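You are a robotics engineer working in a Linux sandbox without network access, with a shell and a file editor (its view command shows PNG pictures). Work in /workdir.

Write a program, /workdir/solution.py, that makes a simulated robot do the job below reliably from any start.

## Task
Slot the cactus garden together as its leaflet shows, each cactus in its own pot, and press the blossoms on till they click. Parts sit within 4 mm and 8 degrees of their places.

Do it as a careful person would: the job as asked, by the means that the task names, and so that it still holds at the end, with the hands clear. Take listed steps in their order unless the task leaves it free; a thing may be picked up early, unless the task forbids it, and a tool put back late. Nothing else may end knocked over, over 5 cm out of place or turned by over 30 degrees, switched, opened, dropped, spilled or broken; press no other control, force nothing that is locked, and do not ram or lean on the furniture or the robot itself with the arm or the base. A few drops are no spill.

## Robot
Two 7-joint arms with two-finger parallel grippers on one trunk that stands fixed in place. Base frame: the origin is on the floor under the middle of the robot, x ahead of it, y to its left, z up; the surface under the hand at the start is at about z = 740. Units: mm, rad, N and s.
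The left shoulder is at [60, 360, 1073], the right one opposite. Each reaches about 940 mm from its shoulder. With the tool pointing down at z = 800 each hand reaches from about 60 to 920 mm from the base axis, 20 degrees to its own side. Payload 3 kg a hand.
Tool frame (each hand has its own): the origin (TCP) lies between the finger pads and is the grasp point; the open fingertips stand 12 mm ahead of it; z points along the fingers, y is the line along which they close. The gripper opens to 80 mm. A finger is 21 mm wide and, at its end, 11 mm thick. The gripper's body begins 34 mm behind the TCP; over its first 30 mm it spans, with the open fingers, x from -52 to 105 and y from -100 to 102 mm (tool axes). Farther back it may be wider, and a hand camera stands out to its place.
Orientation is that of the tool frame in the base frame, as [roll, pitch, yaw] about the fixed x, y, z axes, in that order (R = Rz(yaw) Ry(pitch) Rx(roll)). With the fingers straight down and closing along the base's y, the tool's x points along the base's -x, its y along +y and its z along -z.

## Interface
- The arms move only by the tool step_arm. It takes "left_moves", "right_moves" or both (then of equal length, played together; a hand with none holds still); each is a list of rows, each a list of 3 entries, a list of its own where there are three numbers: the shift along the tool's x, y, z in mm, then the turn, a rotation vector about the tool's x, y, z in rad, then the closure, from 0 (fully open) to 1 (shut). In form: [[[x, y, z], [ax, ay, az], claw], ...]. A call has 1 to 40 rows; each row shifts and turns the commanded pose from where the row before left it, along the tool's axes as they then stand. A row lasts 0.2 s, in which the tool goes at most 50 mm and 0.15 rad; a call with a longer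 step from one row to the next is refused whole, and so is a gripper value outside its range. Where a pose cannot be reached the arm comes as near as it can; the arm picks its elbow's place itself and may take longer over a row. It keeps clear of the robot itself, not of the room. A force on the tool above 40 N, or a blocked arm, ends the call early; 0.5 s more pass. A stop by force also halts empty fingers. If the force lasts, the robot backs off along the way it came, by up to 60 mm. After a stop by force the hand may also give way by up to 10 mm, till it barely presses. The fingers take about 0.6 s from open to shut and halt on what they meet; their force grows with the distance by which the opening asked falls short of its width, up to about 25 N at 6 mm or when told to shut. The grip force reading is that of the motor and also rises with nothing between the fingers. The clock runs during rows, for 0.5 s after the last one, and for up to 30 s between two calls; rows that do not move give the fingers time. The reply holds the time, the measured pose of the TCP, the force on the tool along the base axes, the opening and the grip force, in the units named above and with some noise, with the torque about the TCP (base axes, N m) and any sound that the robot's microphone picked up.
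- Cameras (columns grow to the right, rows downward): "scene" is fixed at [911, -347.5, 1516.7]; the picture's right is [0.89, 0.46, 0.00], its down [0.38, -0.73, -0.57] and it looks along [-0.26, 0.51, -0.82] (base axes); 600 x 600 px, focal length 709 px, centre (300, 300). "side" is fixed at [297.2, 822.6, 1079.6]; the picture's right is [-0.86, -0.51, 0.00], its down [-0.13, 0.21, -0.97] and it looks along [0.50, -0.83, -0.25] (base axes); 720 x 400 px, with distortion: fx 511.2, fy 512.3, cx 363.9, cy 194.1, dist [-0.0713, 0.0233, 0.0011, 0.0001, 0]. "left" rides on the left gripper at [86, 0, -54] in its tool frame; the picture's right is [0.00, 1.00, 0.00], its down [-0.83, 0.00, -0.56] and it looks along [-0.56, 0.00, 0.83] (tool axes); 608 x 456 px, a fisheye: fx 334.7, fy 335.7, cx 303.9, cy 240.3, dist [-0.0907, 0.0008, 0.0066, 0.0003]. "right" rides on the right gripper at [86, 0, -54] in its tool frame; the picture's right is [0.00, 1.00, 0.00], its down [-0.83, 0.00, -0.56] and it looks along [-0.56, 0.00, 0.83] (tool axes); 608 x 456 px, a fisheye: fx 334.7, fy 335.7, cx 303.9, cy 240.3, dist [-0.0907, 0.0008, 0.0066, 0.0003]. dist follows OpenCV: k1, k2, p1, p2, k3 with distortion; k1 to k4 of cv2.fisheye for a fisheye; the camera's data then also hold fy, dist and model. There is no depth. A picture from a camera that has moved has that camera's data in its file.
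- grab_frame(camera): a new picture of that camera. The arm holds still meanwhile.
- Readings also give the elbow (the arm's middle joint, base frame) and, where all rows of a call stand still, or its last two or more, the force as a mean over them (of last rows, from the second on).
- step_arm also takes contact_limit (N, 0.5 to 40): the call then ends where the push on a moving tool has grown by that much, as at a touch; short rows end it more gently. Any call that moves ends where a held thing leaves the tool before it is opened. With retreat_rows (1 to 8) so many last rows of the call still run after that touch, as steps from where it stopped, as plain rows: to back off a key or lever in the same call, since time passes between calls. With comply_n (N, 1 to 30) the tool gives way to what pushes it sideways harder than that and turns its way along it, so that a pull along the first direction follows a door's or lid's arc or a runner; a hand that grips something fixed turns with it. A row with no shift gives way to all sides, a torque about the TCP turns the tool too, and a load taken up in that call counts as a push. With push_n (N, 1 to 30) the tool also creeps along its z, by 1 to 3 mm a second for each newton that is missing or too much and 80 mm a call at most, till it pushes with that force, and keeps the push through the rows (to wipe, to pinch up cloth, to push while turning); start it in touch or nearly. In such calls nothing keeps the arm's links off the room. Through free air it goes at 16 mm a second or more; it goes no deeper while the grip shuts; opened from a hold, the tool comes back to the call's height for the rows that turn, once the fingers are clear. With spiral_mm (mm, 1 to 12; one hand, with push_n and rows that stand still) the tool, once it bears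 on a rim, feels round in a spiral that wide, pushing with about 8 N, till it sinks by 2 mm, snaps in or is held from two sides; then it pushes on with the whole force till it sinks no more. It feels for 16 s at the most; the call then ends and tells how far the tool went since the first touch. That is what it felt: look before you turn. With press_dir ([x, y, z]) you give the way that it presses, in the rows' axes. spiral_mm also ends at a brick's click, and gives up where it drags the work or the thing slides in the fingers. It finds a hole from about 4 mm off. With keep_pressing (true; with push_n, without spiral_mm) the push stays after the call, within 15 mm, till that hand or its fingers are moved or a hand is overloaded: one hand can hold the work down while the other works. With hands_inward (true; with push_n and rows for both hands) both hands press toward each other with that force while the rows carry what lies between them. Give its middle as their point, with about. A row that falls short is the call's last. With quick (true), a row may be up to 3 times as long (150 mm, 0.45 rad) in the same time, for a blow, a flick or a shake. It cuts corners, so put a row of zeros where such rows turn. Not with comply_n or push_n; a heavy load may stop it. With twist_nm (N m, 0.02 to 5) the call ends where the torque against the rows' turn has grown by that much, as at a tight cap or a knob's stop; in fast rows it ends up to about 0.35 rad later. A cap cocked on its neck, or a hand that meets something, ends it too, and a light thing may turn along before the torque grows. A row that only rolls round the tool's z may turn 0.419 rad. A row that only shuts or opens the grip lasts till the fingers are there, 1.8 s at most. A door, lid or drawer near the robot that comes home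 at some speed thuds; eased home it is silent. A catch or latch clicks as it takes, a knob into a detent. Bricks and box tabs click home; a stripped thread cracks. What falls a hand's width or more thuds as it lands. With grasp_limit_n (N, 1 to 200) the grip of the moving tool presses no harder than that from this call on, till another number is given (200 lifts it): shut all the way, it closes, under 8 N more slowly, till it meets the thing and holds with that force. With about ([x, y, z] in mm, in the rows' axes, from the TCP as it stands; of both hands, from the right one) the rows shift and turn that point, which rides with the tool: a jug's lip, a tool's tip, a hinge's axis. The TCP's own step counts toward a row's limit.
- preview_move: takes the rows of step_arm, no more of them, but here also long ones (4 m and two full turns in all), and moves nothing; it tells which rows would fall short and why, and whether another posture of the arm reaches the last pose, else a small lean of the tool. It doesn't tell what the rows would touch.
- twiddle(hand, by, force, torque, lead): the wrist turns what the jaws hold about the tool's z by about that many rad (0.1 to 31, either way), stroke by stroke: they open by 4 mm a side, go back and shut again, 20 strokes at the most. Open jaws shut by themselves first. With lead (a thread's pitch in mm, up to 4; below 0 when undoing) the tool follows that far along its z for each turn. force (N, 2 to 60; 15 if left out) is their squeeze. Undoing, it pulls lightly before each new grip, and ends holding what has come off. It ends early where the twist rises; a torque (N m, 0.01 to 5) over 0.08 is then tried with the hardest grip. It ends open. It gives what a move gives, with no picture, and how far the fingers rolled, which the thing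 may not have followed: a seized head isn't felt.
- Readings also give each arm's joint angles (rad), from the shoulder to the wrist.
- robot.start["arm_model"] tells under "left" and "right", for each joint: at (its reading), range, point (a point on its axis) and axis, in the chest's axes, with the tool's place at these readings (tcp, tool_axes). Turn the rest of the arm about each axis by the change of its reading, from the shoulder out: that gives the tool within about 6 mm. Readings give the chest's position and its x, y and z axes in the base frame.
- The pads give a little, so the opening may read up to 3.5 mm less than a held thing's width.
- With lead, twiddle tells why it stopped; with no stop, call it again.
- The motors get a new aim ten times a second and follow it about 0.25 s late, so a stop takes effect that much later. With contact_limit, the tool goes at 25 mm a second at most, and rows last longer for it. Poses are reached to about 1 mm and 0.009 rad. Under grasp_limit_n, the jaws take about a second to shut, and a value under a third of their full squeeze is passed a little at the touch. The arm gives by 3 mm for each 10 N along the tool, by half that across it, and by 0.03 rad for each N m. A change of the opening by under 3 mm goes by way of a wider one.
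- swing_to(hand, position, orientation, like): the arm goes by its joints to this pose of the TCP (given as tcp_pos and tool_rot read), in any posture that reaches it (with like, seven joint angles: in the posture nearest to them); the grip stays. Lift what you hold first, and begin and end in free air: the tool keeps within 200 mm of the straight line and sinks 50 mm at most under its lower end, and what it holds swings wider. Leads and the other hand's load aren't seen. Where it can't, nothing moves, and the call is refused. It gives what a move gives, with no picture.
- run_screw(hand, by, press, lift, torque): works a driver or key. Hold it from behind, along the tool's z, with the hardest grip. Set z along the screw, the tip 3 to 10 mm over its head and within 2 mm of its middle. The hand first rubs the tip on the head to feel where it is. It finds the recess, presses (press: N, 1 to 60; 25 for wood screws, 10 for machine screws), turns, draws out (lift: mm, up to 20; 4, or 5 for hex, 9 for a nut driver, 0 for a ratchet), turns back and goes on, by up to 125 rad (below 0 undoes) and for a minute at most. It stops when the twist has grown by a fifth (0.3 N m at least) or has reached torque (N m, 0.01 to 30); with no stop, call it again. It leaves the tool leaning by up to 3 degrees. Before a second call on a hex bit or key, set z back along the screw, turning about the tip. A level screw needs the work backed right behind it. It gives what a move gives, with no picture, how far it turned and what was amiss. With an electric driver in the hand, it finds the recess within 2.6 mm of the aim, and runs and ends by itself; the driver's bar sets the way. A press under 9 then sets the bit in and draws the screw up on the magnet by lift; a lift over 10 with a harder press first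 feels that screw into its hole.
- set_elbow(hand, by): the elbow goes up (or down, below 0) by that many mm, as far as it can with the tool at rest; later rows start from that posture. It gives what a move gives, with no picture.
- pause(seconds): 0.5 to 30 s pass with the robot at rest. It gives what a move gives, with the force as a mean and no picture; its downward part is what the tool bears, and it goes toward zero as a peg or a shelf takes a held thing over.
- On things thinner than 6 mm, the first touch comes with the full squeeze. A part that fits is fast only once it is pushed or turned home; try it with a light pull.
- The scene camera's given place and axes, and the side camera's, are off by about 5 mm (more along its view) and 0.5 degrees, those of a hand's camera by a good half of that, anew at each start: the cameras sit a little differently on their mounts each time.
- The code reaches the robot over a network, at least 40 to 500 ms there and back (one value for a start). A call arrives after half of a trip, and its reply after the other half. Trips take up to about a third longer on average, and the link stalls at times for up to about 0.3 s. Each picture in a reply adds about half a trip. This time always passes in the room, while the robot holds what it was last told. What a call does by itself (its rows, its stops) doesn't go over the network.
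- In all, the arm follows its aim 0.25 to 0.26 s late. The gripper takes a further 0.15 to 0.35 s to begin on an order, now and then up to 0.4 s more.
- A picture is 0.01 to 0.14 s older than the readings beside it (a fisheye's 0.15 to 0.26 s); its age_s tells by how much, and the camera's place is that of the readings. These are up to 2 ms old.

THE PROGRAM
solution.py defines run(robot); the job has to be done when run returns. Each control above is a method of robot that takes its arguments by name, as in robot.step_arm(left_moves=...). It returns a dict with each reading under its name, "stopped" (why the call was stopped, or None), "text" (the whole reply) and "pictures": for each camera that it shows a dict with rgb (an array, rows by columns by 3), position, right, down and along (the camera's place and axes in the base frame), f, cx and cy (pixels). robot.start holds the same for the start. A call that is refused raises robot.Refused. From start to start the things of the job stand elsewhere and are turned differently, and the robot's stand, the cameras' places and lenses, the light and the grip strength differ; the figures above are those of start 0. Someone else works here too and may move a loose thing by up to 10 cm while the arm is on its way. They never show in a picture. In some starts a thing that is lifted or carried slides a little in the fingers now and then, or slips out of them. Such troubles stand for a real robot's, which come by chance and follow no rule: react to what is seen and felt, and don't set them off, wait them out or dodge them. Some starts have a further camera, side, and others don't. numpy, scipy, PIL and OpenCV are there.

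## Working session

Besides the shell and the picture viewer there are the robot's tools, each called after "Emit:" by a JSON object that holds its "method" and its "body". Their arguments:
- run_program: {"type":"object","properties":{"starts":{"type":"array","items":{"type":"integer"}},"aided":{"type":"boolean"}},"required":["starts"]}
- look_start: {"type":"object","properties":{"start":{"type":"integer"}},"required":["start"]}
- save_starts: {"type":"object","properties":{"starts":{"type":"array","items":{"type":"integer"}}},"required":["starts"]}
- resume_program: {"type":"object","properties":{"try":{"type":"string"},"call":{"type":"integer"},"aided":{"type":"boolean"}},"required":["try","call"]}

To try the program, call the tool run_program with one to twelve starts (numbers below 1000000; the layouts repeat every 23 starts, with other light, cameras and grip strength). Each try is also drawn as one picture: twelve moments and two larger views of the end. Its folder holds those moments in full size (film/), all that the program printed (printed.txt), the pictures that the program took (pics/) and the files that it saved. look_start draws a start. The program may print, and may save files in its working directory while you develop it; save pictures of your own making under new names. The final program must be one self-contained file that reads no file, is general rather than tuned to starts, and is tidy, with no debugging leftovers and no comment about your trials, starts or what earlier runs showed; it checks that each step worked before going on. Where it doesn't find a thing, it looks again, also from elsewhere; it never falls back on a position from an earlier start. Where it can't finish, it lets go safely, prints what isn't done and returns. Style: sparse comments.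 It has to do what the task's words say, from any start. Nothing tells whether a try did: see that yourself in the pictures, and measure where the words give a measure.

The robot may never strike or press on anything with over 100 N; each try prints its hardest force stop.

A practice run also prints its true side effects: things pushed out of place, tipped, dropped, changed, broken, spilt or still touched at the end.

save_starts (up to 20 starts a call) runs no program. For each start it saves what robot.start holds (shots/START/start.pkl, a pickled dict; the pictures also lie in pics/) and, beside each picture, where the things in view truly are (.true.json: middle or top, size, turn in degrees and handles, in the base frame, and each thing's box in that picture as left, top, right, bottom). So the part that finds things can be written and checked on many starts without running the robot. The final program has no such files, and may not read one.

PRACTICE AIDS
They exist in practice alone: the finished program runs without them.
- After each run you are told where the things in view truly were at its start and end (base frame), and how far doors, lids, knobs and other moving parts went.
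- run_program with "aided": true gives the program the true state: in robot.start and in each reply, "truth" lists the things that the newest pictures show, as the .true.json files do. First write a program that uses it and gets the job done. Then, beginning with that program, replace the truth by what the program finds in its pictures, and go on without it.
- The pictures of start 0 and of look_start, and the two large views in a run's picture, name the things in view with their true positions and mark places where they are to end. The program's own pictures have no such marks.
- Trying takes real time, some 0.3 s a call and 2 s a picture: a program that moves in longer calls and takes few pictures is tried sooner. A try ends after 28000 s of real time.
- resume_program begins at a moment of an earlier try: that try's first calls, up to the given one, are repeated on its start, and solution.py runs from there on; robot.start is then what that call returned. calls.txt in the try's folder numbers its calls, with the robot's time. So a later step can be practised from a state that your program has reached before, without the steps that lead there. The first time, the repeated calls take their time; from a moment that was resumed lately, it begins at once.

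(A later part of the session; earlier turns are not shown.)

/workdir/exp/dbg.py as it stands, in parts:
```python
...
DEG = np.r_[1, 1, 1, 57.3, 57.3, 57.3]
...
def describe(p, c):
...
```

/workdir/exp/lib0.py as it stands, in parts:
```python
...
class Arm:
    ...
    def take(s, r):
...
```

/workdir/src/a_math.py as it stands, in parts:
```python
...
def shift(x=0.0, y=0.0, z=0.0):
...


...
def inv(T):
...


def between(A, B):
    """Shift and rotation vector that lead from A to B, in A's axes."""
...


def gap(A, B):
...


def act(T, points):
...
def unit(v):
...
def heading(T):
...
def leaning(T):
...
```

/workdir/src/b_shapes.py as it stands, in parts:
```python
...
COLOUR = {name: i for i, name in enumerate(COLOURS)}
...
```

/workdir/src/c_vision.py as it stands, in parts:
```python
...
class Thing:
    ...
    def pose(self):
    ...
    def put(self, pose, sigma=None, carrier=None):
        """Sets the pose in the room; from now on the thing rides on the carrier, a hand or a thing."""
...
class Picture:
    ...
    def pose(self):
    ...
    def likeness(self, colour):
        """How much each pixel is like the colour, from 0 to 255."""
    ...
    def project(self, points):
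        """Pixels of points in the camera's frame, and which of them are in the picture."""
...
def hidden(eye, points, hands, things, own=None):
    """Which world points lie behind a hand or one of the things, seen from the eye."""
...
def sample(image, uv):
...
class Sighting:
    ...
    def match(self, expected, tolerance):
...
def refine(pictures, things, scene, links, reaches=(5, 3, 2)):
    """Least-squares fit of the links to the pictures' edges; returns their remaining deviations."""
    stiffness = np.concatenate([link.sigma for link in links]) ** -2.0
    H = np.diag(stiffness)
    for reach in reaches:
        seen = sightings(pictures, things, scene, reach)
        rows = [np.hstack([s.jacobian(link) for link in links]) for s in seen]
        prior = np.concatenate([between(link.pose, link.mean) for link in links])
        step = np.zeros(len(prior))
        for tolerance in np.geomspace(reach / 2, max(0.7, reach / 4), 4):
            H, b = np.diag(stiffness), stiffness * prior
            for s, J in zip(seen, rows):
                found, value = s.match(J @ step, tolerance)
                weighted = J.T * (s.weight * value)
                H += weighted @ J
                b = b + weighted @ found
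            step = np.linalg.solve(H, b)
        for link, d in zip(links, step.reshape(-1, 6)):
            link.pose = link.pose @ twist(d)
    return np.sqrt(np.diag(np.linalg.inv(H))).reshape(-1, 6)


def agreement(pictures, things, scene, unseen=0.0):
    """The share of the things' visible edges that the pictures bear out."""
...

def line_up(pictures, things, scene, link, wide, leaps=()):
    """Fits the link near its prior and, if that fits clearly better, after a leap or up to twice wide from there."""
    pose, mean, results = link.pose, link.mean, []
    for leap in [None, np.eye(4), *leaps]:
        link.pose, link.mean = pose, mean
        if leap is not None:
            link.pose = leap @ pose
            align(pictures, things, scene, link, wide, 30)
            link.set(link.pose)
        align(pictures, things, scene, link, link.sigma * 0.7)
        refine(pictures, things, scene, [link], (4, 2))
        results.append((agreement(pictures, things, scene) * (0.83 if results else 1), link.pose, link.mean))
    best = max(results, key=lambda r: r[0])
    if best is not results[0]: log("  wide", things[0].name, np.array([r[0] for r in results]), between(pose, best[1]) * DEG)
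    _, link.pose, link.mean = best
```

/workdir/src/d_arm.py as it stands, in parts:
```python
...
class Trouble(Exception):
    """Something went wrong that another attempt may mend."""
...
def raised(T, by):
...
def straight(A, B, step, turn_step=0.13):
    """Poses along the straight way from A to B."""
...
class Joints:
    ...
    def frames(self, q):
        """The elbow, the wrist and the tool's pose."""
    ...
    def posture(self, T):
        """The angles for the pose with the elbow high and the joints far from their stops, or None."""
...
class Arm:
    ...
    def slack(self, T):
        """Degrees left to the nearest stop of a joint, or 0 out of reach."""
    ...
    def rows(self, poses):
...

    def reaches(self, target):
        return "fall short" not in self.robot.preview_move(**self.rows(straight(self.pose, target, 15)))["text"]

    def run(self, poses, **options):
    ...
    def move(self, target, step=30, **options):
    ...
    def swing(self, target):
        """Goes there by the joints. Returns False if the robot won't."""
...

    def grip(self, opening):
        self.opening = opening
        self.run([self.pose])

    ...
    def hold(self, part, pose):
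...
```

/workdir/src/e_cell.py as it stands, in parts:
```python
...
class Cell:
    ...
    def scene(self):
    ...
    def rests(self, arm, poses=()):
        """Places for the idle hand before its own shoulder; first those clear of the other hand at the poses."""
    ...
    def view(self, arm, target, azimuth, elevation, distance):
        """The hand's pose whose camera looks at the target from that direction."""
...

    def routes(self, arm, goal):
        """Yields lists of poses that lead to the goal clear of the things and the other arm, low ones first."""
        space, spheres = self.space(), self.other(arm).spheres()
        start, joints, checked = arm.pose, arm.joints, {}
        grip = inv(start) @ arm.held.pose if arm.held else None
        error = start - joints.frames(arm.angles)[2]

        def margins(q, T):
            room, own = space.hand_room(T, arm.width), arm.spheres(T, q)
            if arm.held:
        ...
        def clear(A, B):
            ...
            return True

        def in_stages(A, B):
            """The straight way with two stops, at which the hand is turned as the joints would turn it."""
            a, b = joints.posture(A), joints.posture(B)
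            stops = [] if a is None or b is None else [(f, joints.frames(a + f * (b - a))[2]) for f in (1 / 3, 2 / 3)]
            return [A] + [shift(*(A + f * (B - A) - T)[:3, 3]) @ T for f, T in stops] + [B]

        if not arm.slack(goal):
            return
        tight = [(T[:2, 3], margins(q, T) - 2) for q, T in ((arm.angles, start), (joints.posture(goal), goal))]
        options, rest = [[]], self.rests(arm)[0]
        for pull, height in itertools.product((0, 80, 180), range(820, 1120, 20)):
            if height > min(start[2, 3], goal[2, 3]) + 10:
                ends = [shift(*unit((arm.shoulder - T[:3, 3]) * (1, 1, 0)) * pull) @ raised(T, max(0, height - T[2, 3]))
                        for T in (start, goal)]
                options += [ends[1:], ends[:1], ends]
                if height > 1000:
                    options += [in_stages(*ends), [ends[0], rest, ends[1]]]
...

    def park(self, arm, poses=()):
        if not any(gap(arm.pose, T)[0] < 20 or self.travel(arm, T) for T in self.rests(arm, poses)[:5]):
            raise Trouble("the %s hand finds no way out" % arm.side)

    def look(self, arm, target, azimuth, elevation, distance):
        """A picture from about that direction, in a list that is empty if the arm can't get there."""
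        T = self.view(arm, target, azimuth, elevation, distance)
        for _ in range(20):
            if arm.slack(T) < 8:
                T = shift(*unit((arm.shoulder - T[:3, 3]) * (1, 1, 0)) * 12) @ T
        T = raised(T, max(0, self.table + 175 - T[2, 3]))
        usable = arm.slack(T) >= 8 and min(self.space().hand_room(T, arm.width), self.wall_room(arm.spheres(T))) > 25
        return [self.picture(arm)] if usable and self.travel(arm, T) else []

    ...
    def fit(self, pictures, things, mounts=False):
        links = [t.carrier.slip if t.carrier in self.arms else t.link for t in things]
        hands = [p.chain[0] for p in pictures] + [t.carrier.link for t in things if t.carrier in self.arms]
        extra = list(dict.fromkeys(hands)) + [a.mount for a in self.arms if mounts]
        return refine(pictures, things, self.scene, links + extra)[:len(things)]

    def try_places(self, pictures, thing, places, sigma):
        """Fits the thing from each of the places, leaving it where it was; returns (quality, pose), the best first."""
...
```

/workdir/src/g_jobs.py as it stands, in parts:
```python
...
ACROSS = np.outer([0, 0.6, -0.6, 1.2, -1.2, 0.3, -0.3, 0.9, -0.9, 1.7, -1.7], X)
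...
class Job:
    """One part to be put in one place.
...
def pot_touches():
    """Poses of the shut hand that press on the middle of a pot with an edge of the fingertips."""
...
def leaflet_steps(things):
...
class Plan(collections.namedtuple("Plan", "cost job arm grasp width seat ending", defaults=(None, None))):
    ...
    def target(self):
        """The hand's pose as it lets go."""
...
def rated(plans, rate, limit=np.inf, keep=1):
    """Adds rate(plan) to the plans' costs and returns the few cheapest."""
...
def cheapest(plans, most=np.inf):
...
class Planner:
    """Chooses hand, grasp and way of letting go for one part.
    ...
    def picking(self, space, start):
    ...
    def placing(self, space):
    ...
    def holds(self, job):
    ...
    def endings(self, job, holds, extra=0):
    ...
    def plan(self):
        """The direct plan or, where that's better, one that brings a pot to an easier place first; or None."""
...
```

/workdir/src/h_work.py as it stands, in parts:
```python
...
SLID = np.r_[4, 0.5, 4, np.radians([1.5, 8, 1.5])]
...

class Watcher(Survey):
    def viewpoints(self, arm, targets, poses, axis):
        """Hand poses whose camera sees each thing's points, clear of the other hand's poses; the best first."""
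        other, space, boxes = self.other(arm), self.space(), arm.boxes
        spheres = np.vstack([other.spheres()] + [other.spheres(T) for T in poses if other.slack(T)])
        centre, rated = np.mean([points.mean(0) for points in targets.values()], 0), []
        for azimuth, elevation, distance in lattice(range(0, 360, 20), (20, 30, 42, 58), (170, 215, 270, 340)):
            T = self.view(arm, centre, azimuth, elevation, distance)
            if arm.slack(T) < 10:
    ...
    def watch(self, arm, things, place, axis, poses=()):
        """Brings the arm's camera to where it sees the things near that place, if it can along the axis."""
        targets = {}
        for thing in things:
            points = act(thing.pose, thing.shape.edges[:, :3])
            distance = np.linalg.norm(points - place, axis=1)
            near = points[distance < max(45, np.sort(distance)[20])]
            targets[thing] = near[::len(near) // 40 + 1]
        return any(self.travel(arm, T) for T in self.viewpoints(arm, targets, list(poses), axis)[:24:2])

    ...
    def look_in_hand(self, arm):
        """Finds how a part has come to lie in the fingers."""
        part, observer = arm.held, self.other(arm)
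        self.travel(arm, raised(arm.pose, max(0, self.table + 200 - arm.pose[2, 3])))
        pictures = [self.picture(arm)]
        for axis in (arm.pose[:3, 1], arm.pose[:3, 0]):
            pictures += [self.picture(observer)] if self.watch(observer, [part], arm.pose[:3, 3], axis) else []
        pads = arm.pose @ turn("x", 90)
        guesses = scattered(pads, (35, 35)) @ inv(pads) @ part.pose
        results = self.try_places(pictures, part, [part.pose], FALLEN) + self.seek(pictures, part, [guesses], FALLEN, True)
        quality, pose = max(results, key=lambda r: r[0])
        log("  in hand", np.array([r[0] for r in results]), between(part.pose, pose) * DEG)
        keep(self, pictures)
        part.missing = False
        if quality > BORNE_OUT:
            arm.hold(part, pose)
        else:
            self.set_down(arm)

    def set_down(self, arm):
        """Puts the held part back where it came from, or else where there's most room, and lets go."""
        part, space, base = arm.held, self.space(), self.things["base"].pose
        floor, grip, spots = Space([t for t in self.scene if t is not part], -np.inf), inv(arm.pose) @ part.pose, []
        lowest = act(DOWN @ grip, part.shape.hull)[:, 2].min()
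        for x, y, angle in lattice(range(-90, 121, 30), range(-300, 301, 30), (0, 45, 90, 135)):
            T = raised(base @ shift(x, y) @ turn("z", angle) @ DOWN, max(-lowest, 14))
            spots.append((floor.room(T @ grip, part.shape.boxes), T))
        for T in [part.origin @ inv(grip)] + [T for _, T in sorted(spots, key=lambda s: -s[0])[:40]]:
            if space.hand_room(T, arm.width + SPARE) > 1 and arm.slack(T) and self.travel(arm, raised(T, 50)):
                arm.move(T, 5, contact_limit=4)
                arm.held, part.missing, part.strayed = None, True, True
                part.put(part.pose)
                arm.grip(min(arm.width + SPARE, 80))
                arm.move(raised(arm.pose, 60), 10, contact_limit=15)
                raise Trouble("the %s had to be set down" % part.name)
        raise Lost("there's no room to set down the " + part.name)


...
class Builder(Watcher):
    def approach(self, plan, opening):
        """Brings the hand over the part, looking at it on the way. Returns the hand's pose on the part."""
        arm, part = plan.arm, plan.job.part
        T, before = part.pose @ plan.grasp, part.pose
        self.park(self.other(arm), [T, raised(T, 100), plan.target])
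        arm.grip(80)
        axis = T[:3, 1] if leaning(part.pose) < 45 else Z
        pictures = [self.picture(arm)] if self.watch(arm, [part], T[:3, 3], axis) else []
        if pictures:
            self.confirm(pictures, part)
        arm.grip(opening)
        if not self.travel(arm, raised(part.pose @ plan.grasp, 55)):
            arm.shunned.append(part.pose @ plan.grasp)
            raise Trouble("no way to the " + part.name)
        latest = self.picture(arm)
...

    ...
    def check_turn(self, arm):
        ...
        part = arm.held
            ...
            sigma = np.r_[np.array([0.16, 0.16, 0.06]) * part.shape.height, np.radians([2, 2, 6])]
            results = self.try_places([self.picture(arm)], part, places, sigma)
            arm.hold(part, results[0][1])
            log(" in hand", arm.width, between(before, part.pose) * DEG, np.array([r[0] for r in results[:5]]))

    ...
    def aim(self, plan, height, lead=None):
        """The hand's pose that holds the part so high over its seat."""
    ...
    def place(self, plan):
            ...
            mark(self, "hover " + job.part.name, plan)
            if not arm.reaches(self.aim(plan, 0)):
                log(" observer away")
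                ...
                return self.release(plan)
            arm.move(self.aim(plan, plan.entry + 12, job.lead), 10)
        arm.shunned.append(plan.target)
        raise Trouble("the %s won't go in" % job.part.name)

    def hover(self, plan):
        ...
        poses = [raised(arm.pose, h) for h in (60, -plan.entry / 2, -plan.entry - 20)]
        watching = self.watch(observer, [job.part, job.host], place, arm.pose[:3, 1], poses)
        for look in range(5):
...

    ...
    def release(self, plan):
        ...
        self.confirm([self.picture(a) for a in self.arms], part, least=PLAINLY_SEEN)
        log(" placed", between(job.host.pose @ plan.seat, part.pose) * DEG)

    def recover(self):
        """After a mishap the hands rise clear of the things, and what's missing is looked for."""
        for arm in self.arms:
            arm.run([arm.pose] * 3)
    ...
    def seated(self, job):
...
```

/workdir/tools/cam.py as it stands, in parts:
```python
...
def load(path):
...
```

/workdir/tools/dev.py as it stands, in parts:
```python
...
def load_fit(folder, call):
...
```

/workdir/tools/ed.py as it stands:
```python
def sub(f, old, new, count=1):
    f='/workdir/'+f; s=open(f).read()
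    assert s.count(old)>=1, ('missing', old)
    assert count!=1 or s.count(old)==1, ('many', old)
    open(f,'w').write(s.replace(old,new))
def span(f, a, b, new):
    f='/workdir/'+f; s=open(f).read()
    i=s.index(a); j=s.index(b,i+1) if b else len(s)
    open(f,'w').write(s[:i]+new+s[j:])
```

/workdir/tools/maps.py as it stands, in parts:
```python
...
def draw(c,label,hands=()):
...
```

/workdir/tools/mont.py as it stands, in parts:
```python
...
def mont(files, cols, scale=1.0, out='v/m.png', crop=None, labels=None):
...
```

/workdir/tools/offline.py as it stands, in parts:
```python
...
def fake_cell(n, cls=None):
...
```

View /workdir/v/a.png

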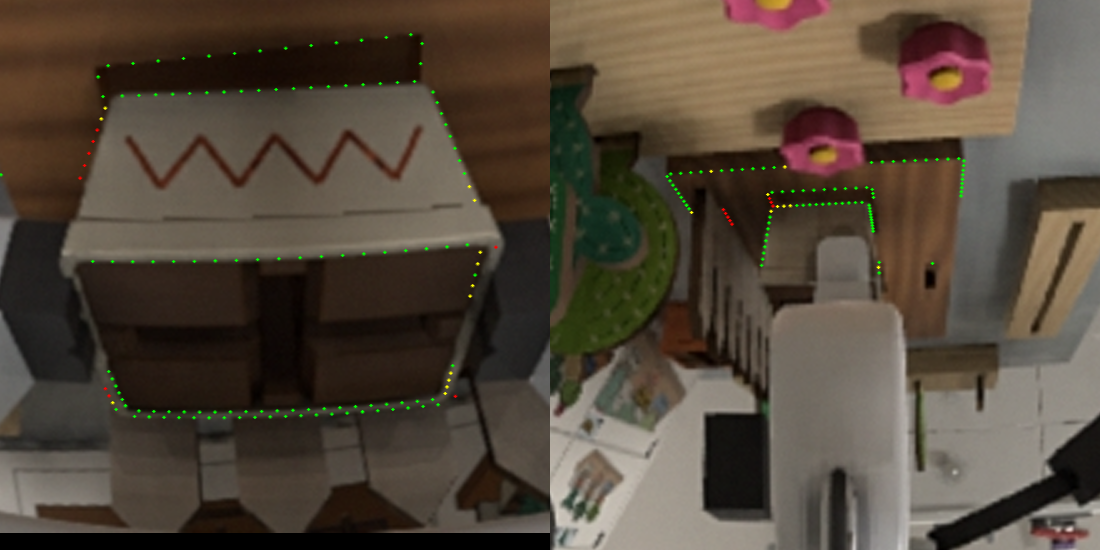

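```bash
cd /workdir; export OMP_NUM_THREADS=1; python3 - <<'E'
exec(open('tools/ed.py').read())
sub('src/c_vision.py','''    stiffness = np.concatenate([link.sigma for link in links]) ** -2.0
    H = np.diag(stiffness)
    for reach in reaches:''','''    sigma = np.concatenate([link.sigma for link in links])
    for reach in reaches:''')
sub('src/c_vision.py','''            H, b = np.diag(stiffness), stiffness * prior
''','''            stiffness = 1 / (sigma ** 2 + (prior - step) ** 2 / 4)  # a prior that's far off counts less
            H, b = np.diag(stiffness), stiffness * prior
''')
sub('src/c_vision.py','''"""Least-squares fit of the links to the pictures' edges; returns their remaining deviations."""''','''"""Least-squares fit of the links to the pictures' edges."""''')
sub('src/c_vision.py','''    return np.sqrt(np.diag(np.linalg.inv(H))).reshape(-1, 6)
''','')
sub('src/e_cell.py','''        return refine(pictures, things, self.scene, links + extra)[:len(things)]''','''        refine(pictures, things, self.scene, links + extra)''')
sub('src/c_vision.py','''def line_up(''','''def colour_shown(pictures, thing, scene):
    """How much of the thing's own colour the pictures show where it would be in view."""
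    skin, shown = thing.shape.skin, 0
    skin = skin[(skin[:, 7] > 0) & (skin[:, 6] == COLOUR.get(thing.shape.colour))]
    points, normals = act(thing.pose, skin[:, :3]), skin[:, 3:6] @ thing.pose[:3, :3].T
    for picture in pictures if len(skin) else ():
        eye = picture.pose[:3, 3]
        uv, seen = picture.project(act(inv(picture.pose), points))
        facing = np.sqrt((unit(eye - points) * normals).sum(1).clip(0))
        seen &= ~hidden(eye, points, picture.hands, scene, thing)
        shown += (seen * facing * (sample(picture.likeness(int(skin[0, 6])), uv[None]) / 255 - 0.15)).mean()
    return max(shown, 0)


def line_up(''')
E
grep -n "= self.fit\|= refine" src/*.py; cat > /tmp/t1.py <<'E'
exec(open('/workdir/tools/dev.py').read())
import re,os
def log(*a): pass
c,pics=load_fit('028_start3',165); t=c.things['cream pot']
print(heading(t.pose))
c.fit(pics,[t,c.things['base']]); print(heading(t.pose), heading(c.things['base'].pose), agreement(pics,[t],c.scene))
t.carrier.slip.sigma=SLID*2; t.carrier.slip.sigma[[3,5]]=0.2; t.carrier.slip.sigma[1]=3;c.fit(pics,[t,c.things['base']]); print(heading(t.pose), agreement(pics,[t],c.scene))
for run in sorted(glob.glob('/workdir/runs/02[0-8]*')):
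    if not os.path.exists(run+'/log.txt'): continue
    W=[l for l in open(run+'/log.txt') if l.startswith('  wide')]
    if not W or not os.path.exists(run+'/start.pkl'): continue
    fits=sorted(glob.glob(run+'/fit_*.pkl')); prev=None
    for f in fits[1:]:
        s=pickle.load(open(f,'rb'))
        for l in W:
            m=re.match(r'  wide (.*?) \[(.*?)\] \[(.*?)\]',l); name=m[1]; d=np.array(m[3].split(),float)/DEG; ag=np.array(m[2].split(),float)
            if prev is None or name not in s['things'] or name not in prev['things']: continue
            car=s['things'][name][1]
            get=lambda s: s['arms'][car=='right']['slip'][0] if car in('left','right') else s['things'][name][0][0]
            was=np.eye(4) if car in('left','right') and prev['things'][name][1]!=car else get(prev)
            if np.abs((between(was,get(s))-d)*DEG).max()<1.5 and np.abs(d*DEG).max()>2.5:
                c,pics=load_fit(os.path.basename(run),int(f[-8:-4])); t=c.things[name]; link=t.carrier.slip if car in('left','right') else t.link
                a=colour_shown(pics,t,c.scene); link.pose=link.mean=was
                refine(pics,[t],c.scene,[link],(4,2)); b=colour_shown(pics,t,c.scene)
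                print(os.path.basename(run),f[-8:-4],name,car,ag[0],ag.max(),(d*DEG).round(0),'near %.3f wide %.3f'%(b,a),flush=True)
        prev=s
E
python3 /tmp/t1.py
```

```text
177.3268141748426
175.15223194274765 -2.937504007616958 0.6933542692235808
174.63392102933756 0.69565156425654Traceback (most recent call last):
  File "/tmp/t1.py", line 16, in <module>
    m=re.match(r'  wide (.*?) \[(.*?)\] \[(.*?)\]',l); name=m[1]; d=np.array(m[3].split(),float)/DEG; ag=np.array(m[2].split(),float)
                                                            ~^^^
TypeError: 'NoneType' object is not subscriptable
```

```bash
cd /workdir; export OMP_NUM_THREADS=1; sed -i "s/W=\[l for l in open(run+'\/log.txt') if l.startswith('  wide')\]/W=[l for l in open(run+'\/log.txt') if re.match(r'  wide (.*?) \\\\[(.*?)\\\\] \\\\[(.*?)\\\\]',l)]/" /tmp/t1.py; python3 /tmp/t1.py 2>&1 | tail -50
```

```text
177.3268141748426
175.15223194274765 -2.937504007616958 0.6933542692235808
174.63392102933756 0.69565156425654
025_start1 0261 broad paddle left 0.4 0.49 [ 0.  0.  8.  0. -0. -0.] near 0.182 wide 0.218
025_start1 0389 pegged round right 0.42 0.5 [ 3. -0.  7. -0. -0.  0.] near 0.209 wide 0.256
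025_start1 0419 pegged round broad round 0.34 0.35 [-2.  3. -1.  2.  1. -0.] near 0.261 wide 0.251
025_start10 0445 blossom 1 pegged tall 0.38 0.39 [-1. -3.  2. -4.  4.  2.] near 0.191 wide 0.180
025_start10 0466 pegged tall broad tall 0.15 0.16 [ 0.  0.  1. -6. -0.  7.] near 0.069 wide 0.097
025_start10 0469 pegged tall broad tall 0.18 0.2 [-4.  0. -2. -0. -3.  1.] near 0.107 wide 0.114
025_start10 0509 blossom 1 right 0.16 0.22 [-1. -1. -3.  0. 18. -1.] near 0.097 wide 0.113
025_start16 0598 sign left 0.37 0.39 [ 5. -0. -4.  0. -2. -0.] near 0.064 wide 0.041
025_start16 0601 sign left 0.33 0.35 [-19.   0.   7.   0.   1.   1.] near 0.006 wide 0.000
025_start16 0604 sign left 0.28 0.39 [ 7.  0.  1.  0. -4. -1.] near 0.000 wide 0.004
025_start16 0607 sign left 0.27 0.29 [ 2. -0. -7. -1. 16. -1.] near 0.000 wide 0.000
025_start16 0610 sign left 0.15 0.25 [-28.   0.   9.   0.   7.  -2.] near 0.000 wide 0.000
025_start2 0112 fence left 0.18 0.49 [-1.  0. 18.  0.  0. -0.] near 0.265 wide 0.321
025_start22 0365 broad tall left 0.26 0.43 [ 1.  0. 30.  0.  1. -0.] near 0.105 wide 0.255
025_start22 0509 blossom 1 right 0.29 0.32 [ 0.  0.  1. -2. -2.  5.] near 0.183 wide 0.178
025_start22 0551 blossom 2 pegged paddle 0.32 0.37 [ 0.  1.  0.  4. -2.  0.] near 0.121 wide 0.130
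025_start22 0570 blossom 2 right 0.09 0.31 [ 1. -0. 13. -1. -6.  3.] near 0.052 wide 0.161
025_start22 0573 blossom 2 right 0.1 0.28 [-0. -0. 11. -0.  2.  1.] near 0.081 wide 0.172
025_start22 0573 blossom 2 right 0.22 0.28 [-0.  0. 11.  0.  2.  2.] near 0.081 wide 0.172
025_start22 0573 blossom 2 right 0.09 0.29 [ 1.  0. 11.  1.  2.  1.] near 0.081 wide 0.172
025_start22 0576 blossom 2 right 0.1 0.28 [-0. -0. 11. -0.  2.  1.] near 0.039 wide 0.165
025_start22 0576 blossom 2 right 0.22 0.28 [-0.  0. 11.  0.  2.  2.] near 0.039 wide 0.165
025_start22 0576 blossom 2 right 0.09 0.29 [ 1.  0. 11.  1.  2.  1.] near 0.039 wide 0.165
025_start22 0579 blossom 2 right 0.1 0.28 [-0. -0. 11. -0.  2.  1.] near 0.073 wide 0.170
025_start22 0579 blossom 2 right 0.22 0.28 [-0.  0. 11.  0.  2.  2.] near 0.073 wide 0.170
025_start22 0579 blossom 2 right 0.09 0.29 [ 1.  0. 11.  1.  2.  1.] near 0.073 wide 0.170
025_start5 0052 blue pot left 0.56 0.57 [-1.  0.  1.  0. -4.  0.] near 0.061 wide 0.085
028_start11 0608 sign left 0.34 0.36 [-20.  -0.   7.   0.  -4.   0.] near 0.055 wide 0.000
028_start11 0630 sign base 0.12 0.16 [-2. -0. -2. -3. -2. -2.] near 0.000 wide 0.000
028_start6 0266 broad tall left 0.23 0.4 [ 1.  0. 23. -0. -1.  0.] near 0.127 wide 0.294
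028_start6 0327 broad round left 0.32 0.4 [ 2. -0.  9. -0. -0.  1.] near 0.241 wide 0.290
028_start6 0563 sign broad rack 0.3 0.31 [ 1. -7.  3.  0. -1.  1.] near 0.156 wide 0.167
028_start6 0575 sign broad rack 0.26 0.33 [-3.  1. -4.  0.  5. -0.] near 0.082 wide 0.117
028_start8 0283 broad paddle left 0.39 0.46 [-0. -0.  7.  0. -1.  0.] near 0.123 wide 0.165
028_start8 0413 pegged round right 0.26 0.44 [ 1.  0. 17.  0.  0. -0.] near 0.243 wide 0.367
```

```bash
cd /workdir; export OMP_NUM_THREADS=1; grep -n "routes(\|\.travel(" src/*.py tools/*.py exp/e6.py | cut -c1-150; python3 - <<'E'
exec(open('tools/ed.py').read())
sub('src/c_vision.py','''        results.append((agreement(pictures, things, scene) * (0.83 if results else 1), link.pose, link.mean))
''','''        colour = np.sqrt(0.02 + sum(colour_shown(pictures, thing, scene) for thing in things))
        results.append((agreement(pictures, things, scene) * colour * (0.8 if results else 1), link.pose, link.mean))
''')
sub('src/c_vision.py','np.array([r[0] for r in results]), between','np.array([r[0] for r in results]) / results[0][0], between')
sub('src/e_cell.py','''    def routes(self, arm, goal):
        """Yields lists of poses that lead to the goal clear of the things and the other arm, low ones first."""''','''    def route(self, arm, goal, caution):
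        """Poses that lead to the goal clear of the things and the other arm, or None.

        With more caution (0 to 3), the way draws farther back towards the robot."""''')
span('src/e_cell.py','''        if not arm.slack(goal):
            return
''','''    def park(''','''        def drawn(T, pull, rise):
            return shift(*unit((arm.shoulder - T[:3, 3]) * (1, 1, 0)) * pull) @ raised(T, max(0, rise))

        if not arm.slack(goal):
            return None
        tight = [(T[:2, 3], margins(q, T) - 2) for q, T in ((arm.angles, start), (joints.posture(goal), goal))]
        options, rest = [] if caution else [[]], self.rests(arm)[0]
        for pull, height in itertools.product((0, 80, 180)[caution:], range(820, 1120, 20)):
            if height > min(start[2, 3], goal[2, 3]) + 10:
                ends = [drawn(T, pull, height - T[2, 3]) for T in (start, goal)]
                options += [ends[1:], ends[:1]] * (not caution) + [ends] + [in_stages(*ends)] * (height > 1000)
        steps = (0, 60), (80, 60), (0, 0), (0, 130), (80, 130), (80, 220), (180, 220)
        options += [[drawn(start, *a), rest, drawn(goal, *b)] for a, b in itertools.product(steps, steps)]
        for option in options:
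            way = [start] + [T for T in option if min(max(gap(T, start)), max(gap(T, goal))) > 5] + [goal]
            keys = [np.r_[A, B].tobytes() for A, B in zip(way, way[1:])]
            if all(checked[k] if k in checked else checked.setdefault(k, clear(A, B))
                   for k, A, B in zip(keys, way, way[1:])):
                return way[1:]
        return None

    def travel(self, arm, goal, insist=True):
        """Takes the hand to the goal; if the robot won't swing there by any route, then row by row."""
        for caution in (0, 1, 2, 3) if insist else (0,):
            way = self.route(arm, goal, caution)
            if way is None and not caution:
                return False
            if way and all(arm.swing(T) for T in way):
                return True
        way = insist and self.route(arm, goal, 0)
        return bool(way) and all(arm.swing(T) or arm.glide(T) for T in way)

''')
sub('src/e_cell.py','return [self.picture(arm)] if usable and self.travel(arm, T) else []','return [self.picture(arm)] if usable and self.travel(arm, T, insist=False) else []')
sub('src/h_work.py','return any(self.travel(arm, T) for T in self.viewpoints(arm, targets, list(poses), axis)[:24:2])','return any(self.travel(arm, T, insist=False) for T in self.viewpoints(arm, targets, list(poses), axis)[:32:2])')
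sub('src/d_arm.py','''    def reaches(self, target):
        return "fall short" not in self.robot.preview_move(**self.rows(straight(self.pose, target, 15)))["text"]
''','''    def reaches(self, poses):
        return "fall short" not in self.robot.preview_move(**self.rows(poses))["text"]
''')
sub('src/h_work.py','if not arm.reaches(self.aim(plan, 0)):','if not arm.reaches(straight(arm.pose, self.aim(plan, 0), 15)):')
sub('src/d_arm.py','''    def grip(self, opening):''','''    def glide(self, target):
        """Goes there in rows along the way that the joints would take. Returns whether it could."""
        a, b = self.angles, self.joints.posture(target)
        stops = [self.pose] + [self.joints.frames(q)[2] for q in np.linspace(a, b, 7)[1:-1]] + [target]
        poses = [T for A, B in zip(stops, stops[1:]) for T in straight(A, B, 40)]
        log("glide", len(poses), target[:3, 3], self.pose[:3, 3])
        return len(poses) <= 40 and self.reaches(poses) and self.run(poses + [target] * 2)

    def grip(self, opening):''')
# views
sub('src/h_work.py','''        axis = T[:3, 1] if leaning(part.pose) < 45 else Z
        pictures = [self.picture(arm)] if self.watch(arm, [part], T[:3, 3], axis) else []''','''        pictures = [self.picture(arm)] if self.watch(arm, [part], T[:3, 3], sightline(part, T)) else []''')
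sub('src/h_work.py','place, arm.pose[:3, 1], poses)','place, sightline(job.part, arm.pose), poses)')
sub('src/h_work.py','''class Watcher(Survey):''','''def sightline(part, hand):
    """The direction along which a view adds most to what the holding hand's camera sees."""
    if part.shape.mask is not None:
        return part.pose[:3, 0]
    return hand[:3, 1] if leaning(part.pose) < 45 else Z


class Watcher(Survey):''')
sub('src/h_work.py','''        log(" placed", between(job.host.pose @ plan.seat, part.pose) * DEG)
''','''        log(" placed", between(job.host.pose @ plan.seat, part.pose) * DEG)
        if job.depth and not self.seated(job):
            part.missing = True
            raise Trouble("the %s doesn't seem to sit right" % part.name)
''')
sub('src/h_work.py','''            results = self.try_places([self.picture(arm)], part, places, sigma)
            arm.hold(part, results[0][1])
''','''            results = self.try_places([self.picture(arm)], part, places, sigma)
            arm.hold(part, max(results, key=lambda r: r[0] * (1 - min(gap(before, r[1])[1], 10) / 60))[1])
''')
sub('src/h_work.py','''            arm.move(self.aim(plan, plan.entry + 12, job.lead), 10)
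''','''            arm.move(self.aim(plan, plan.entry + 12, job.lead), 10)
            arm.hold(job.part, job.part.pose)
''')
E
sed -n '/def insert/,/return False/p' src/h_work.py; grep -B12 -A3 'insert.*False' runs/028*/log.txt | grep -A5 'hover \(fence\|broad\)' | cut -c1-150
```

```text
src/e_cell.py:83:    def routes(self, arm, goal):
src/e_cell.py:136:            way = next(itertools.islice(self.routes(arm, goal), skip, None), None)
src/e_cell.py:144:        if not any(gap(arm.pose, T)[0] < 20 or self.travel(arm, T) for T in self.rests(arm, poses)[:5]):
src/e_cell.py:155:        return [self.picture(arm)] if usable and self.travel(arm, T) else []
src/h_work.py:38:        return any(self.travel(arm, T) for T in self.viewpoints(arm, targets, list(poses), axis)[:24:2])
src/h_work.py:132:        self.travel(arm, raised(arm.pose, max(0, self.table + 200 - arm.pose[2, 3])))
src/h_work.py:157:            if space.hand_room(T, arm.width + SPARE) > 1 and arm.slack(T) and self.travel(arm, raised(T, 50)):
src/h_work.py:182:        if not self.travel(arm, raised(part.pose @ plan.grasp, 55)):
src/h_work.py:266:        if not any(self.travel(giver, T) for T in self.meetings(giver, taker, plan.grasp)[:10]):
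src/h_work.py:278:        if not self.travel(taker, part.pose @ plan.grasp @ shift(z=-100)):
src/h_work.py:312:        if not self.travel(arm, self.aim(plan, plan.entry + 25)):
src/h_work.py:314:            if not self.travel(arm, self.aim(plan, plan.entry + 25)):
exp/e6.py:22:                ok = self.travel(arm, T)
    def insert(self, plan):
        """Lowers the part; where it meets an edge on the way, it tries a little to each side."""
        job, arm = plan.job, plan.arm
        axes, start = (job.host.pose @ plan.seat)[:3, :3], arm.pose
        ends = [self.aim(plan, 1, job.lead)] * (job.lead is not None) + [self.aim(plan, -3)]
        for offset in job.offsets if job.depth else job.offsets[:1]:
            sunk = max(0, (start - arm.pose)[:3, 3] @ axes[:, 2] - 2.5)
            above = shift(*axes @ (offset - sunk * Z)) @ start
            way = [shift(*axes[:, 2] * 2.5) @ arm.pose, above, above] if offset.any() else [start]
            for T in ends:
                way += straight(way[-1], shift(*axes @ offset) @ T, 1.2 if job.depth < 30 else 2.5, 0.004)
            arm.run(way, contact_limit=4)
            left = (arm.reading - ends[-1])[:3, 3] @ axes[:, 2] - 3
            log(" insert", offset[:2], left, bool(arm.reply["stopped"]), sound(arm))
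            if job.clicks and not job.part.clicked and left < PEG - 2:
                arm.move(shift(*axes @ (offset - 4 * Z)) @ ends[-1], 1.2, contact_limit=14)
                log(" press", (arm.reading - ends[-1])[:3, 3] @ axes[:, 2] - 3, sound(arm))
            if job.part.clicked if job.clicks else left < 2.5:
                return True
            if offset.any() and (start - arm.reading)[:3, 3] @ axes[:, 2] < 0.8:
                break
        return False
runs/028_start11/log.txt-#148 hover fence t=310 cpu=85
runs/028_start11/log.txt- insert [0. 0.] 2.7 True 
runs/028_start11/log.txt: insert [0.6 0. ] 0.6 False 
runs/028_start11/log.txt-  agree [0.53]
runs/028_start11/log.txt- placed [-0.22  0.03 -0.07 -0.04  0.32 -0.15]
runs/028_start11/log.txt-base [-1.  -0.1  0.4] 0.3; fence [-1.  -0.3  0.2] 0.1
--
runs/028_start11/log.txt-#346 hover broad round t=646 cpu=133
runs/028_start11/log.txt: insert [0. 0.] -0.2 False 
runs/028_start11/log.txt-  agree [0.51]
runs/028_start11/log.txt- placed [ 0.21 -0.28 -0.36  0.18 -0.41  0.07]
runs/028_start11/log.txt-base [-0.1  1.   0.4] 0.4; broad round [-0.5 -0.2  0.2] 0.6
runs/028_start11/log.txt-#352 broad round done t=656 cpu=134
```

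```bash
cd /workdir; export OMP_NUM_THREADS=1; python3 - <<'E'
exec(open('tools/ed.py').read())
sub('src/h_work.py','''                arm.move(T, 5, contact_limit=4)
                arm.held, part.missing''','''                for offset in act(part.pose, ACROSS) - part.pose[:3, 3]:
                    arm.move(shift(*offset + 20 * Z) @ T, 10, contact_limit=8)
                    arm.move(shift(*offset) @ T, 2.5, contact_limit=4)
                    if (arm.reading - T)[2, 3] < 3:
                        break
                arm.held, part.missing''')
E
cat tools/maps.py | head -40; python3 - <<'E'
import cv2,numpy as np,glob
ims=[]
for n in (2,17,18,20):
    f=sorted(glob.glob(f'/workdir/shots/{n}/pics/*scene.png'))[0]
    im=cv2.imread(f); im=np.clip(im*1.4,0,255).astype(np.uint8); cv2.putText(im,str(n),(10,30),0,1,(0,255,255),2); ims.append(im)
print([i.shape for i in ims])
cv2.imwrite('/workdir/v/a.png',np.vstack([np.hstack(ims[:2]),np.hstack(ims[2:])]))
E
```

```text
exec(open('/workdir/tools/offline.py').read())
def log(*a): pass
def draw(c,label,hands=()):
    im=np.full((330,640,3),255,np.uint8); B=inv(c.things['base'].pose)
    def px(P): P=act(B,P); return np.c_[320-P[:,1]*0.85,195-P[:,0]*0.85].astype(np.int32)
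    for t in c.scene:
        col={'blue':(255,0,0),'orange':(0,120,255),'cream':(120,170,190)}.get(t.name.split()[0],(0,130,0) if t.shape.mask is not None else (110,110,110))
        for b in t.shape.boxes[:1]:
            cv2.polylines(im,[cv2.convexHull(px(act(t.pose,lattice(*b.T))))],True,col,2 if 'pot' in t.name else 1)
    for a in c.arms:
        P=lattice(range(-200,220,6),range(-370,370,6),[28]); W=act(inv(B),P)
        r=np.linalg.norm((W-a.shoulder)[:,:2],axis=1)
        for p in px(W[abs(r-790)<2]): cv2.circle(im,tuple(map(int,p)),1,(200,0,200),-1)
    for T in hands:
        for b in hand_boxes(60): cv2.polylines(im,[cv2.convexHull(px(act(T,lattice(*b.T))))],True,(0,0,255),1)
    cv2.putText(im,str(label),(5,320),0,0.7,(0,0,0),2); cv2.rectangle(im,(0,0),(639,329),(0,0,0))
    return im
if __name__=='__main__':
    ims=[draw(fake_cell(int(n)),n) for n in sys.argv[1:]]
    mont(ims,3,0.8,'/workdir/v/a.png')
[(600, 600, 3), (600, 600, 3), (600, 600, 3), (600, 600, 3)]
```

View /workdir/v/a.png

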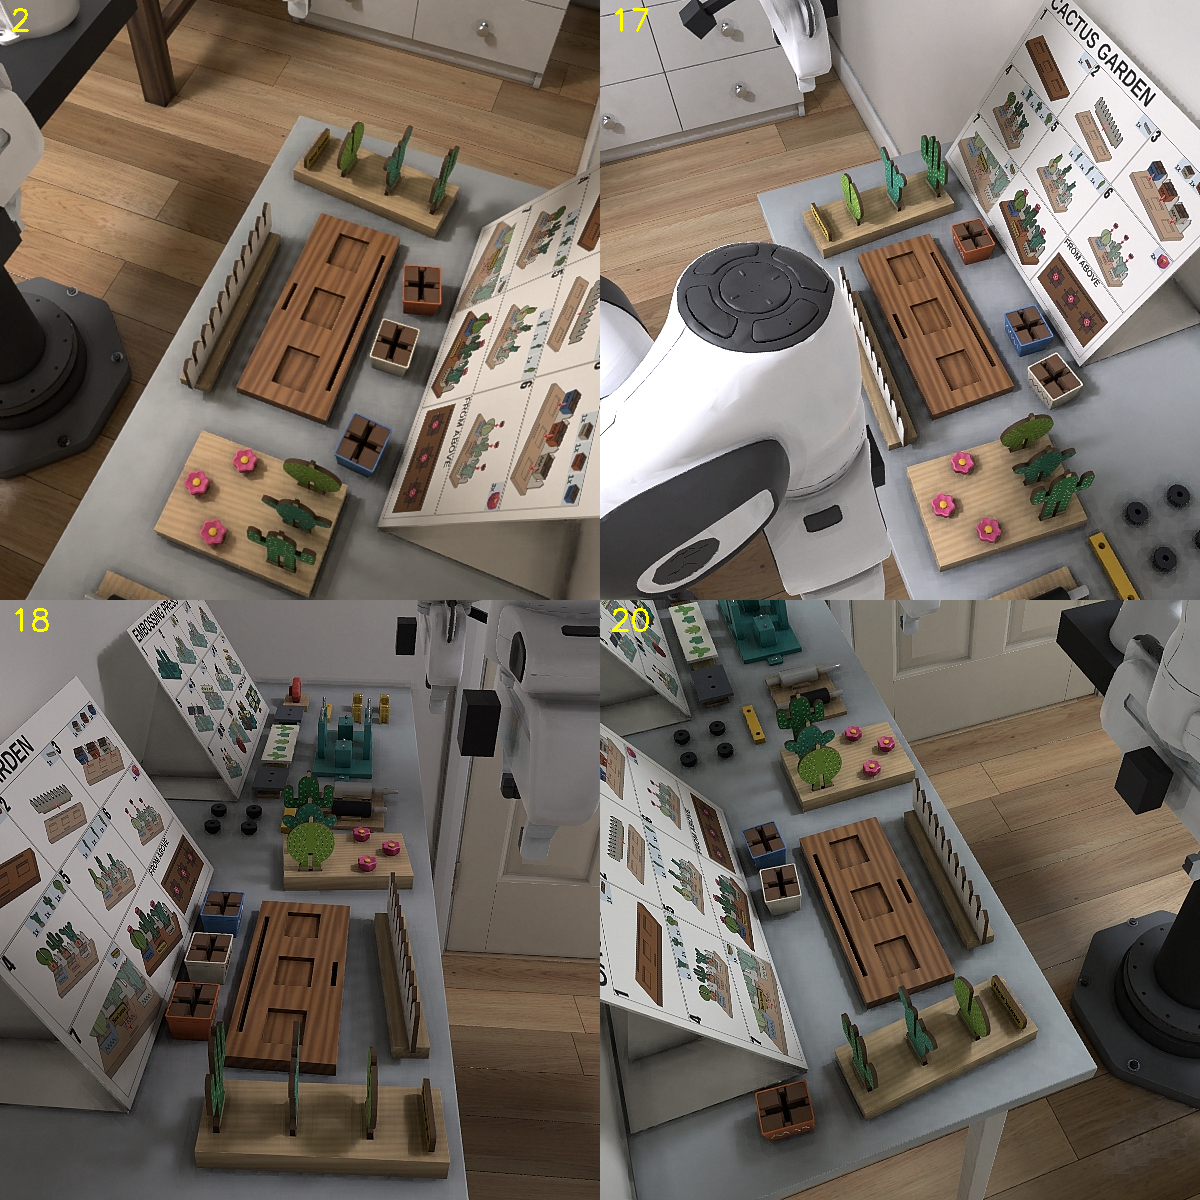

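```bash
cd /workdir; export OMP_NUM_THREADS=1; cat > tools/trace.py <<'E'
exec(open('/workdir/tools/maps.py').read().split("if __name__")[0])
ims=[]
def why(c,j,early):
    p=Planner(c,j,early)
    finals=rated(p.endings(j,p.holds(j)),p.placing(p.later),keep=60)
    hs=rated(p.holds(j),p.picking(p.later,p.part.pose),keep=999)
    ss=rated(p.holds(j.stops[0]),p.picking(p.now,p.part.pose),keep=3)
    ts=rated(p.holds(Job(p.part,j.host,p.part.pose,0,pot_touches())),p.picking(p.now,p.part.pose),keep=50)
    return 'finals %d %.0f..%.0f square picks %d %.0f any picks %.0f touches %d %.0f'%(len(finals),cheapest(finals,99),finals[-1].cost if finals else 0,len(hs),cheapest(hs,999),cheapest(ss,999),len(ts),cheapest(ts,999))
for n in map(int,sys.argv[1:]):
    c=fake_cell(n); th=c.things; groups=leaflet_steps(th); ims.append(draw(c,n))
    for j in [groups[1][i] for i in (0,2,1,0,2,1)]:
        for k in range(4):
            p=Planner(c,j,True).plan(); print(n,j.part.name,describe(p,c),why(c,j,True) if not p else '',flush=True)
            if not p or p.job.depth: break
            p.job.part.put(p.job.host.pose@p.seat,carrier=th['base'] if p.width else None)
    ims.append(draw(c,n))
mont(ims,2,1,'/workdir/v/m%s.png'%sys.argv[1])
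E
(python3 tools/trace.py 2 20 > /tmp/o1.txt 2>&1 &); python3 tools/trace.py 17 18 > /tmp/o2.txt 2>&1; sleep 20; cat /tmp/o1.txt /tmp/o2.txt; python3 -c "
import cv2,numpy as np
cv2.imwrite('v/a.png',np.vstack([cv2.imread('v/m2.png'),cv2.imread('v/m17.png')]))"
```

```text
2 blue pot r w0 t24 y41 e0/0 r12,14 s31,29 c39 SLIDE [-9 34] 
2 blue pot r w67 t0 y29 e0/0 r4,11 s15,35 c33 @[-36  68]/0 
2 blue pot l w53 t19 y-1 e13/5 r5,-7 s51,51 c16 
2 cream pot l w0 t24 y-118 e0/0 r15,15 s25,26 c17 SLIDE [-18 -30] 
2 cream pot r w53 t8 y180 e0/0 r10,11 s24,50 c11 @[-36 -68]/0 
2 cream pot r w53 t0 y180 e0/0 r12,6 s53,48 c2 
2 orange pot NONE finals 60 2..6 square picks 0 999 any picks 5 touches 50 2
2 blue pot l w53 t19 y-1 e13/5 r5,-7 s51,51 c16 
2 cream pot r w53 t0 y180 e0/0 r12,6 s53,48 c2 
2 orange pot NONE finals 60 2..6 square picks 0 999 any picks 5 touches 50 2
20 blue pot r w0 t15 y-13 e0/0 r18,16 s26,26 c20 SLIDE [  5 -19] 
20 blue pot r w53 t15 y0 e13/5 r17,4 s28,35 c14 
20 cream pot r w53 t15 y180 e0/0 r9,9 s21,40 c13 @[-36 -68]/0 
20 cream pot r w53 t0 y180 e0/0 r12,6 s52,47 c2 
20 orange pot NONE finals 60 2..6 square picks 0 999 any picks 999 touches 3 9
20 blue pot r w53 t15 y0 e13/5 r19,4 s28,35 c14 
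20 cream pot r w53 t0 y180 e0/0 r12,6 s52,47 c2 
20 orange pot NONE finals 60 2..6 square picks 0 999 any picks 999 touches 3 9
17 blue pot l w0 t25 y42 e0/0 r17,17 s27,42 c27 SLIDE [-21  77] 
17 blue pot l w53 t8 y180 e9/3 r11,4 s13,54 c21 
17 cream pot r w53 t8 y180 e0/0 r14,13 s13,31 c13 
17 orange pot l w0 t25 y87 e0/0 r14,6 s29,26 c27 SLIDE [ 18 -30] 
17 orange pot l w60 t8 y180 e0/0 r7,11 s21,49 c15 @[-36   0]/-15 
17 orange pot l w53 t0 y0 e0/0 r4,6 s37,48 c2 
17 blue pot l w53 t8 y180 e9/3 r21,0 s13,54 c21 
17 cream pot r w53 t8 y180 e0/0 r14,6 s13,31 c13 
17 orange pot l w53 t0 y0 e0/0 r4,6 s37,48 c2 
18 blue pot r w0 t24 y-135 e0/0 r14,12 s24,26 c32 SLIDE [  1 -55] 
18 blue pot r w53 t15 y179 e13/5 r19,2 s27,17 c26 
18 cream pot r w0 t24 y90 e0/0 r17,17 s26,38 c18 SLIDE [-17 -31] 
18 cream pot r w53 t8 y179 e0/0 r10,11 s19,48 c12 @[-36 -68]/0 
18 cream pot r w53 t0 y179 e0/0 r12,6 s52,47 c2 
18 orange pot l w65 t8 y141 e0/0 r9,4 s18,24 c21 @[-36  14]/-15 
18 orange pot l w53 t0 y-1 e0/0 r3,2 s42,33 c2 
18 blue pot r w53 t15 y179 e13/5 r19,-4 s27,17 c26 
18 cream pot r w53 t0 y179 e0/0 r0,6 s52,47 c2 
18 orange pot l w53 t0 y-1 e0/0 r3,2 s42,33 c2 
```

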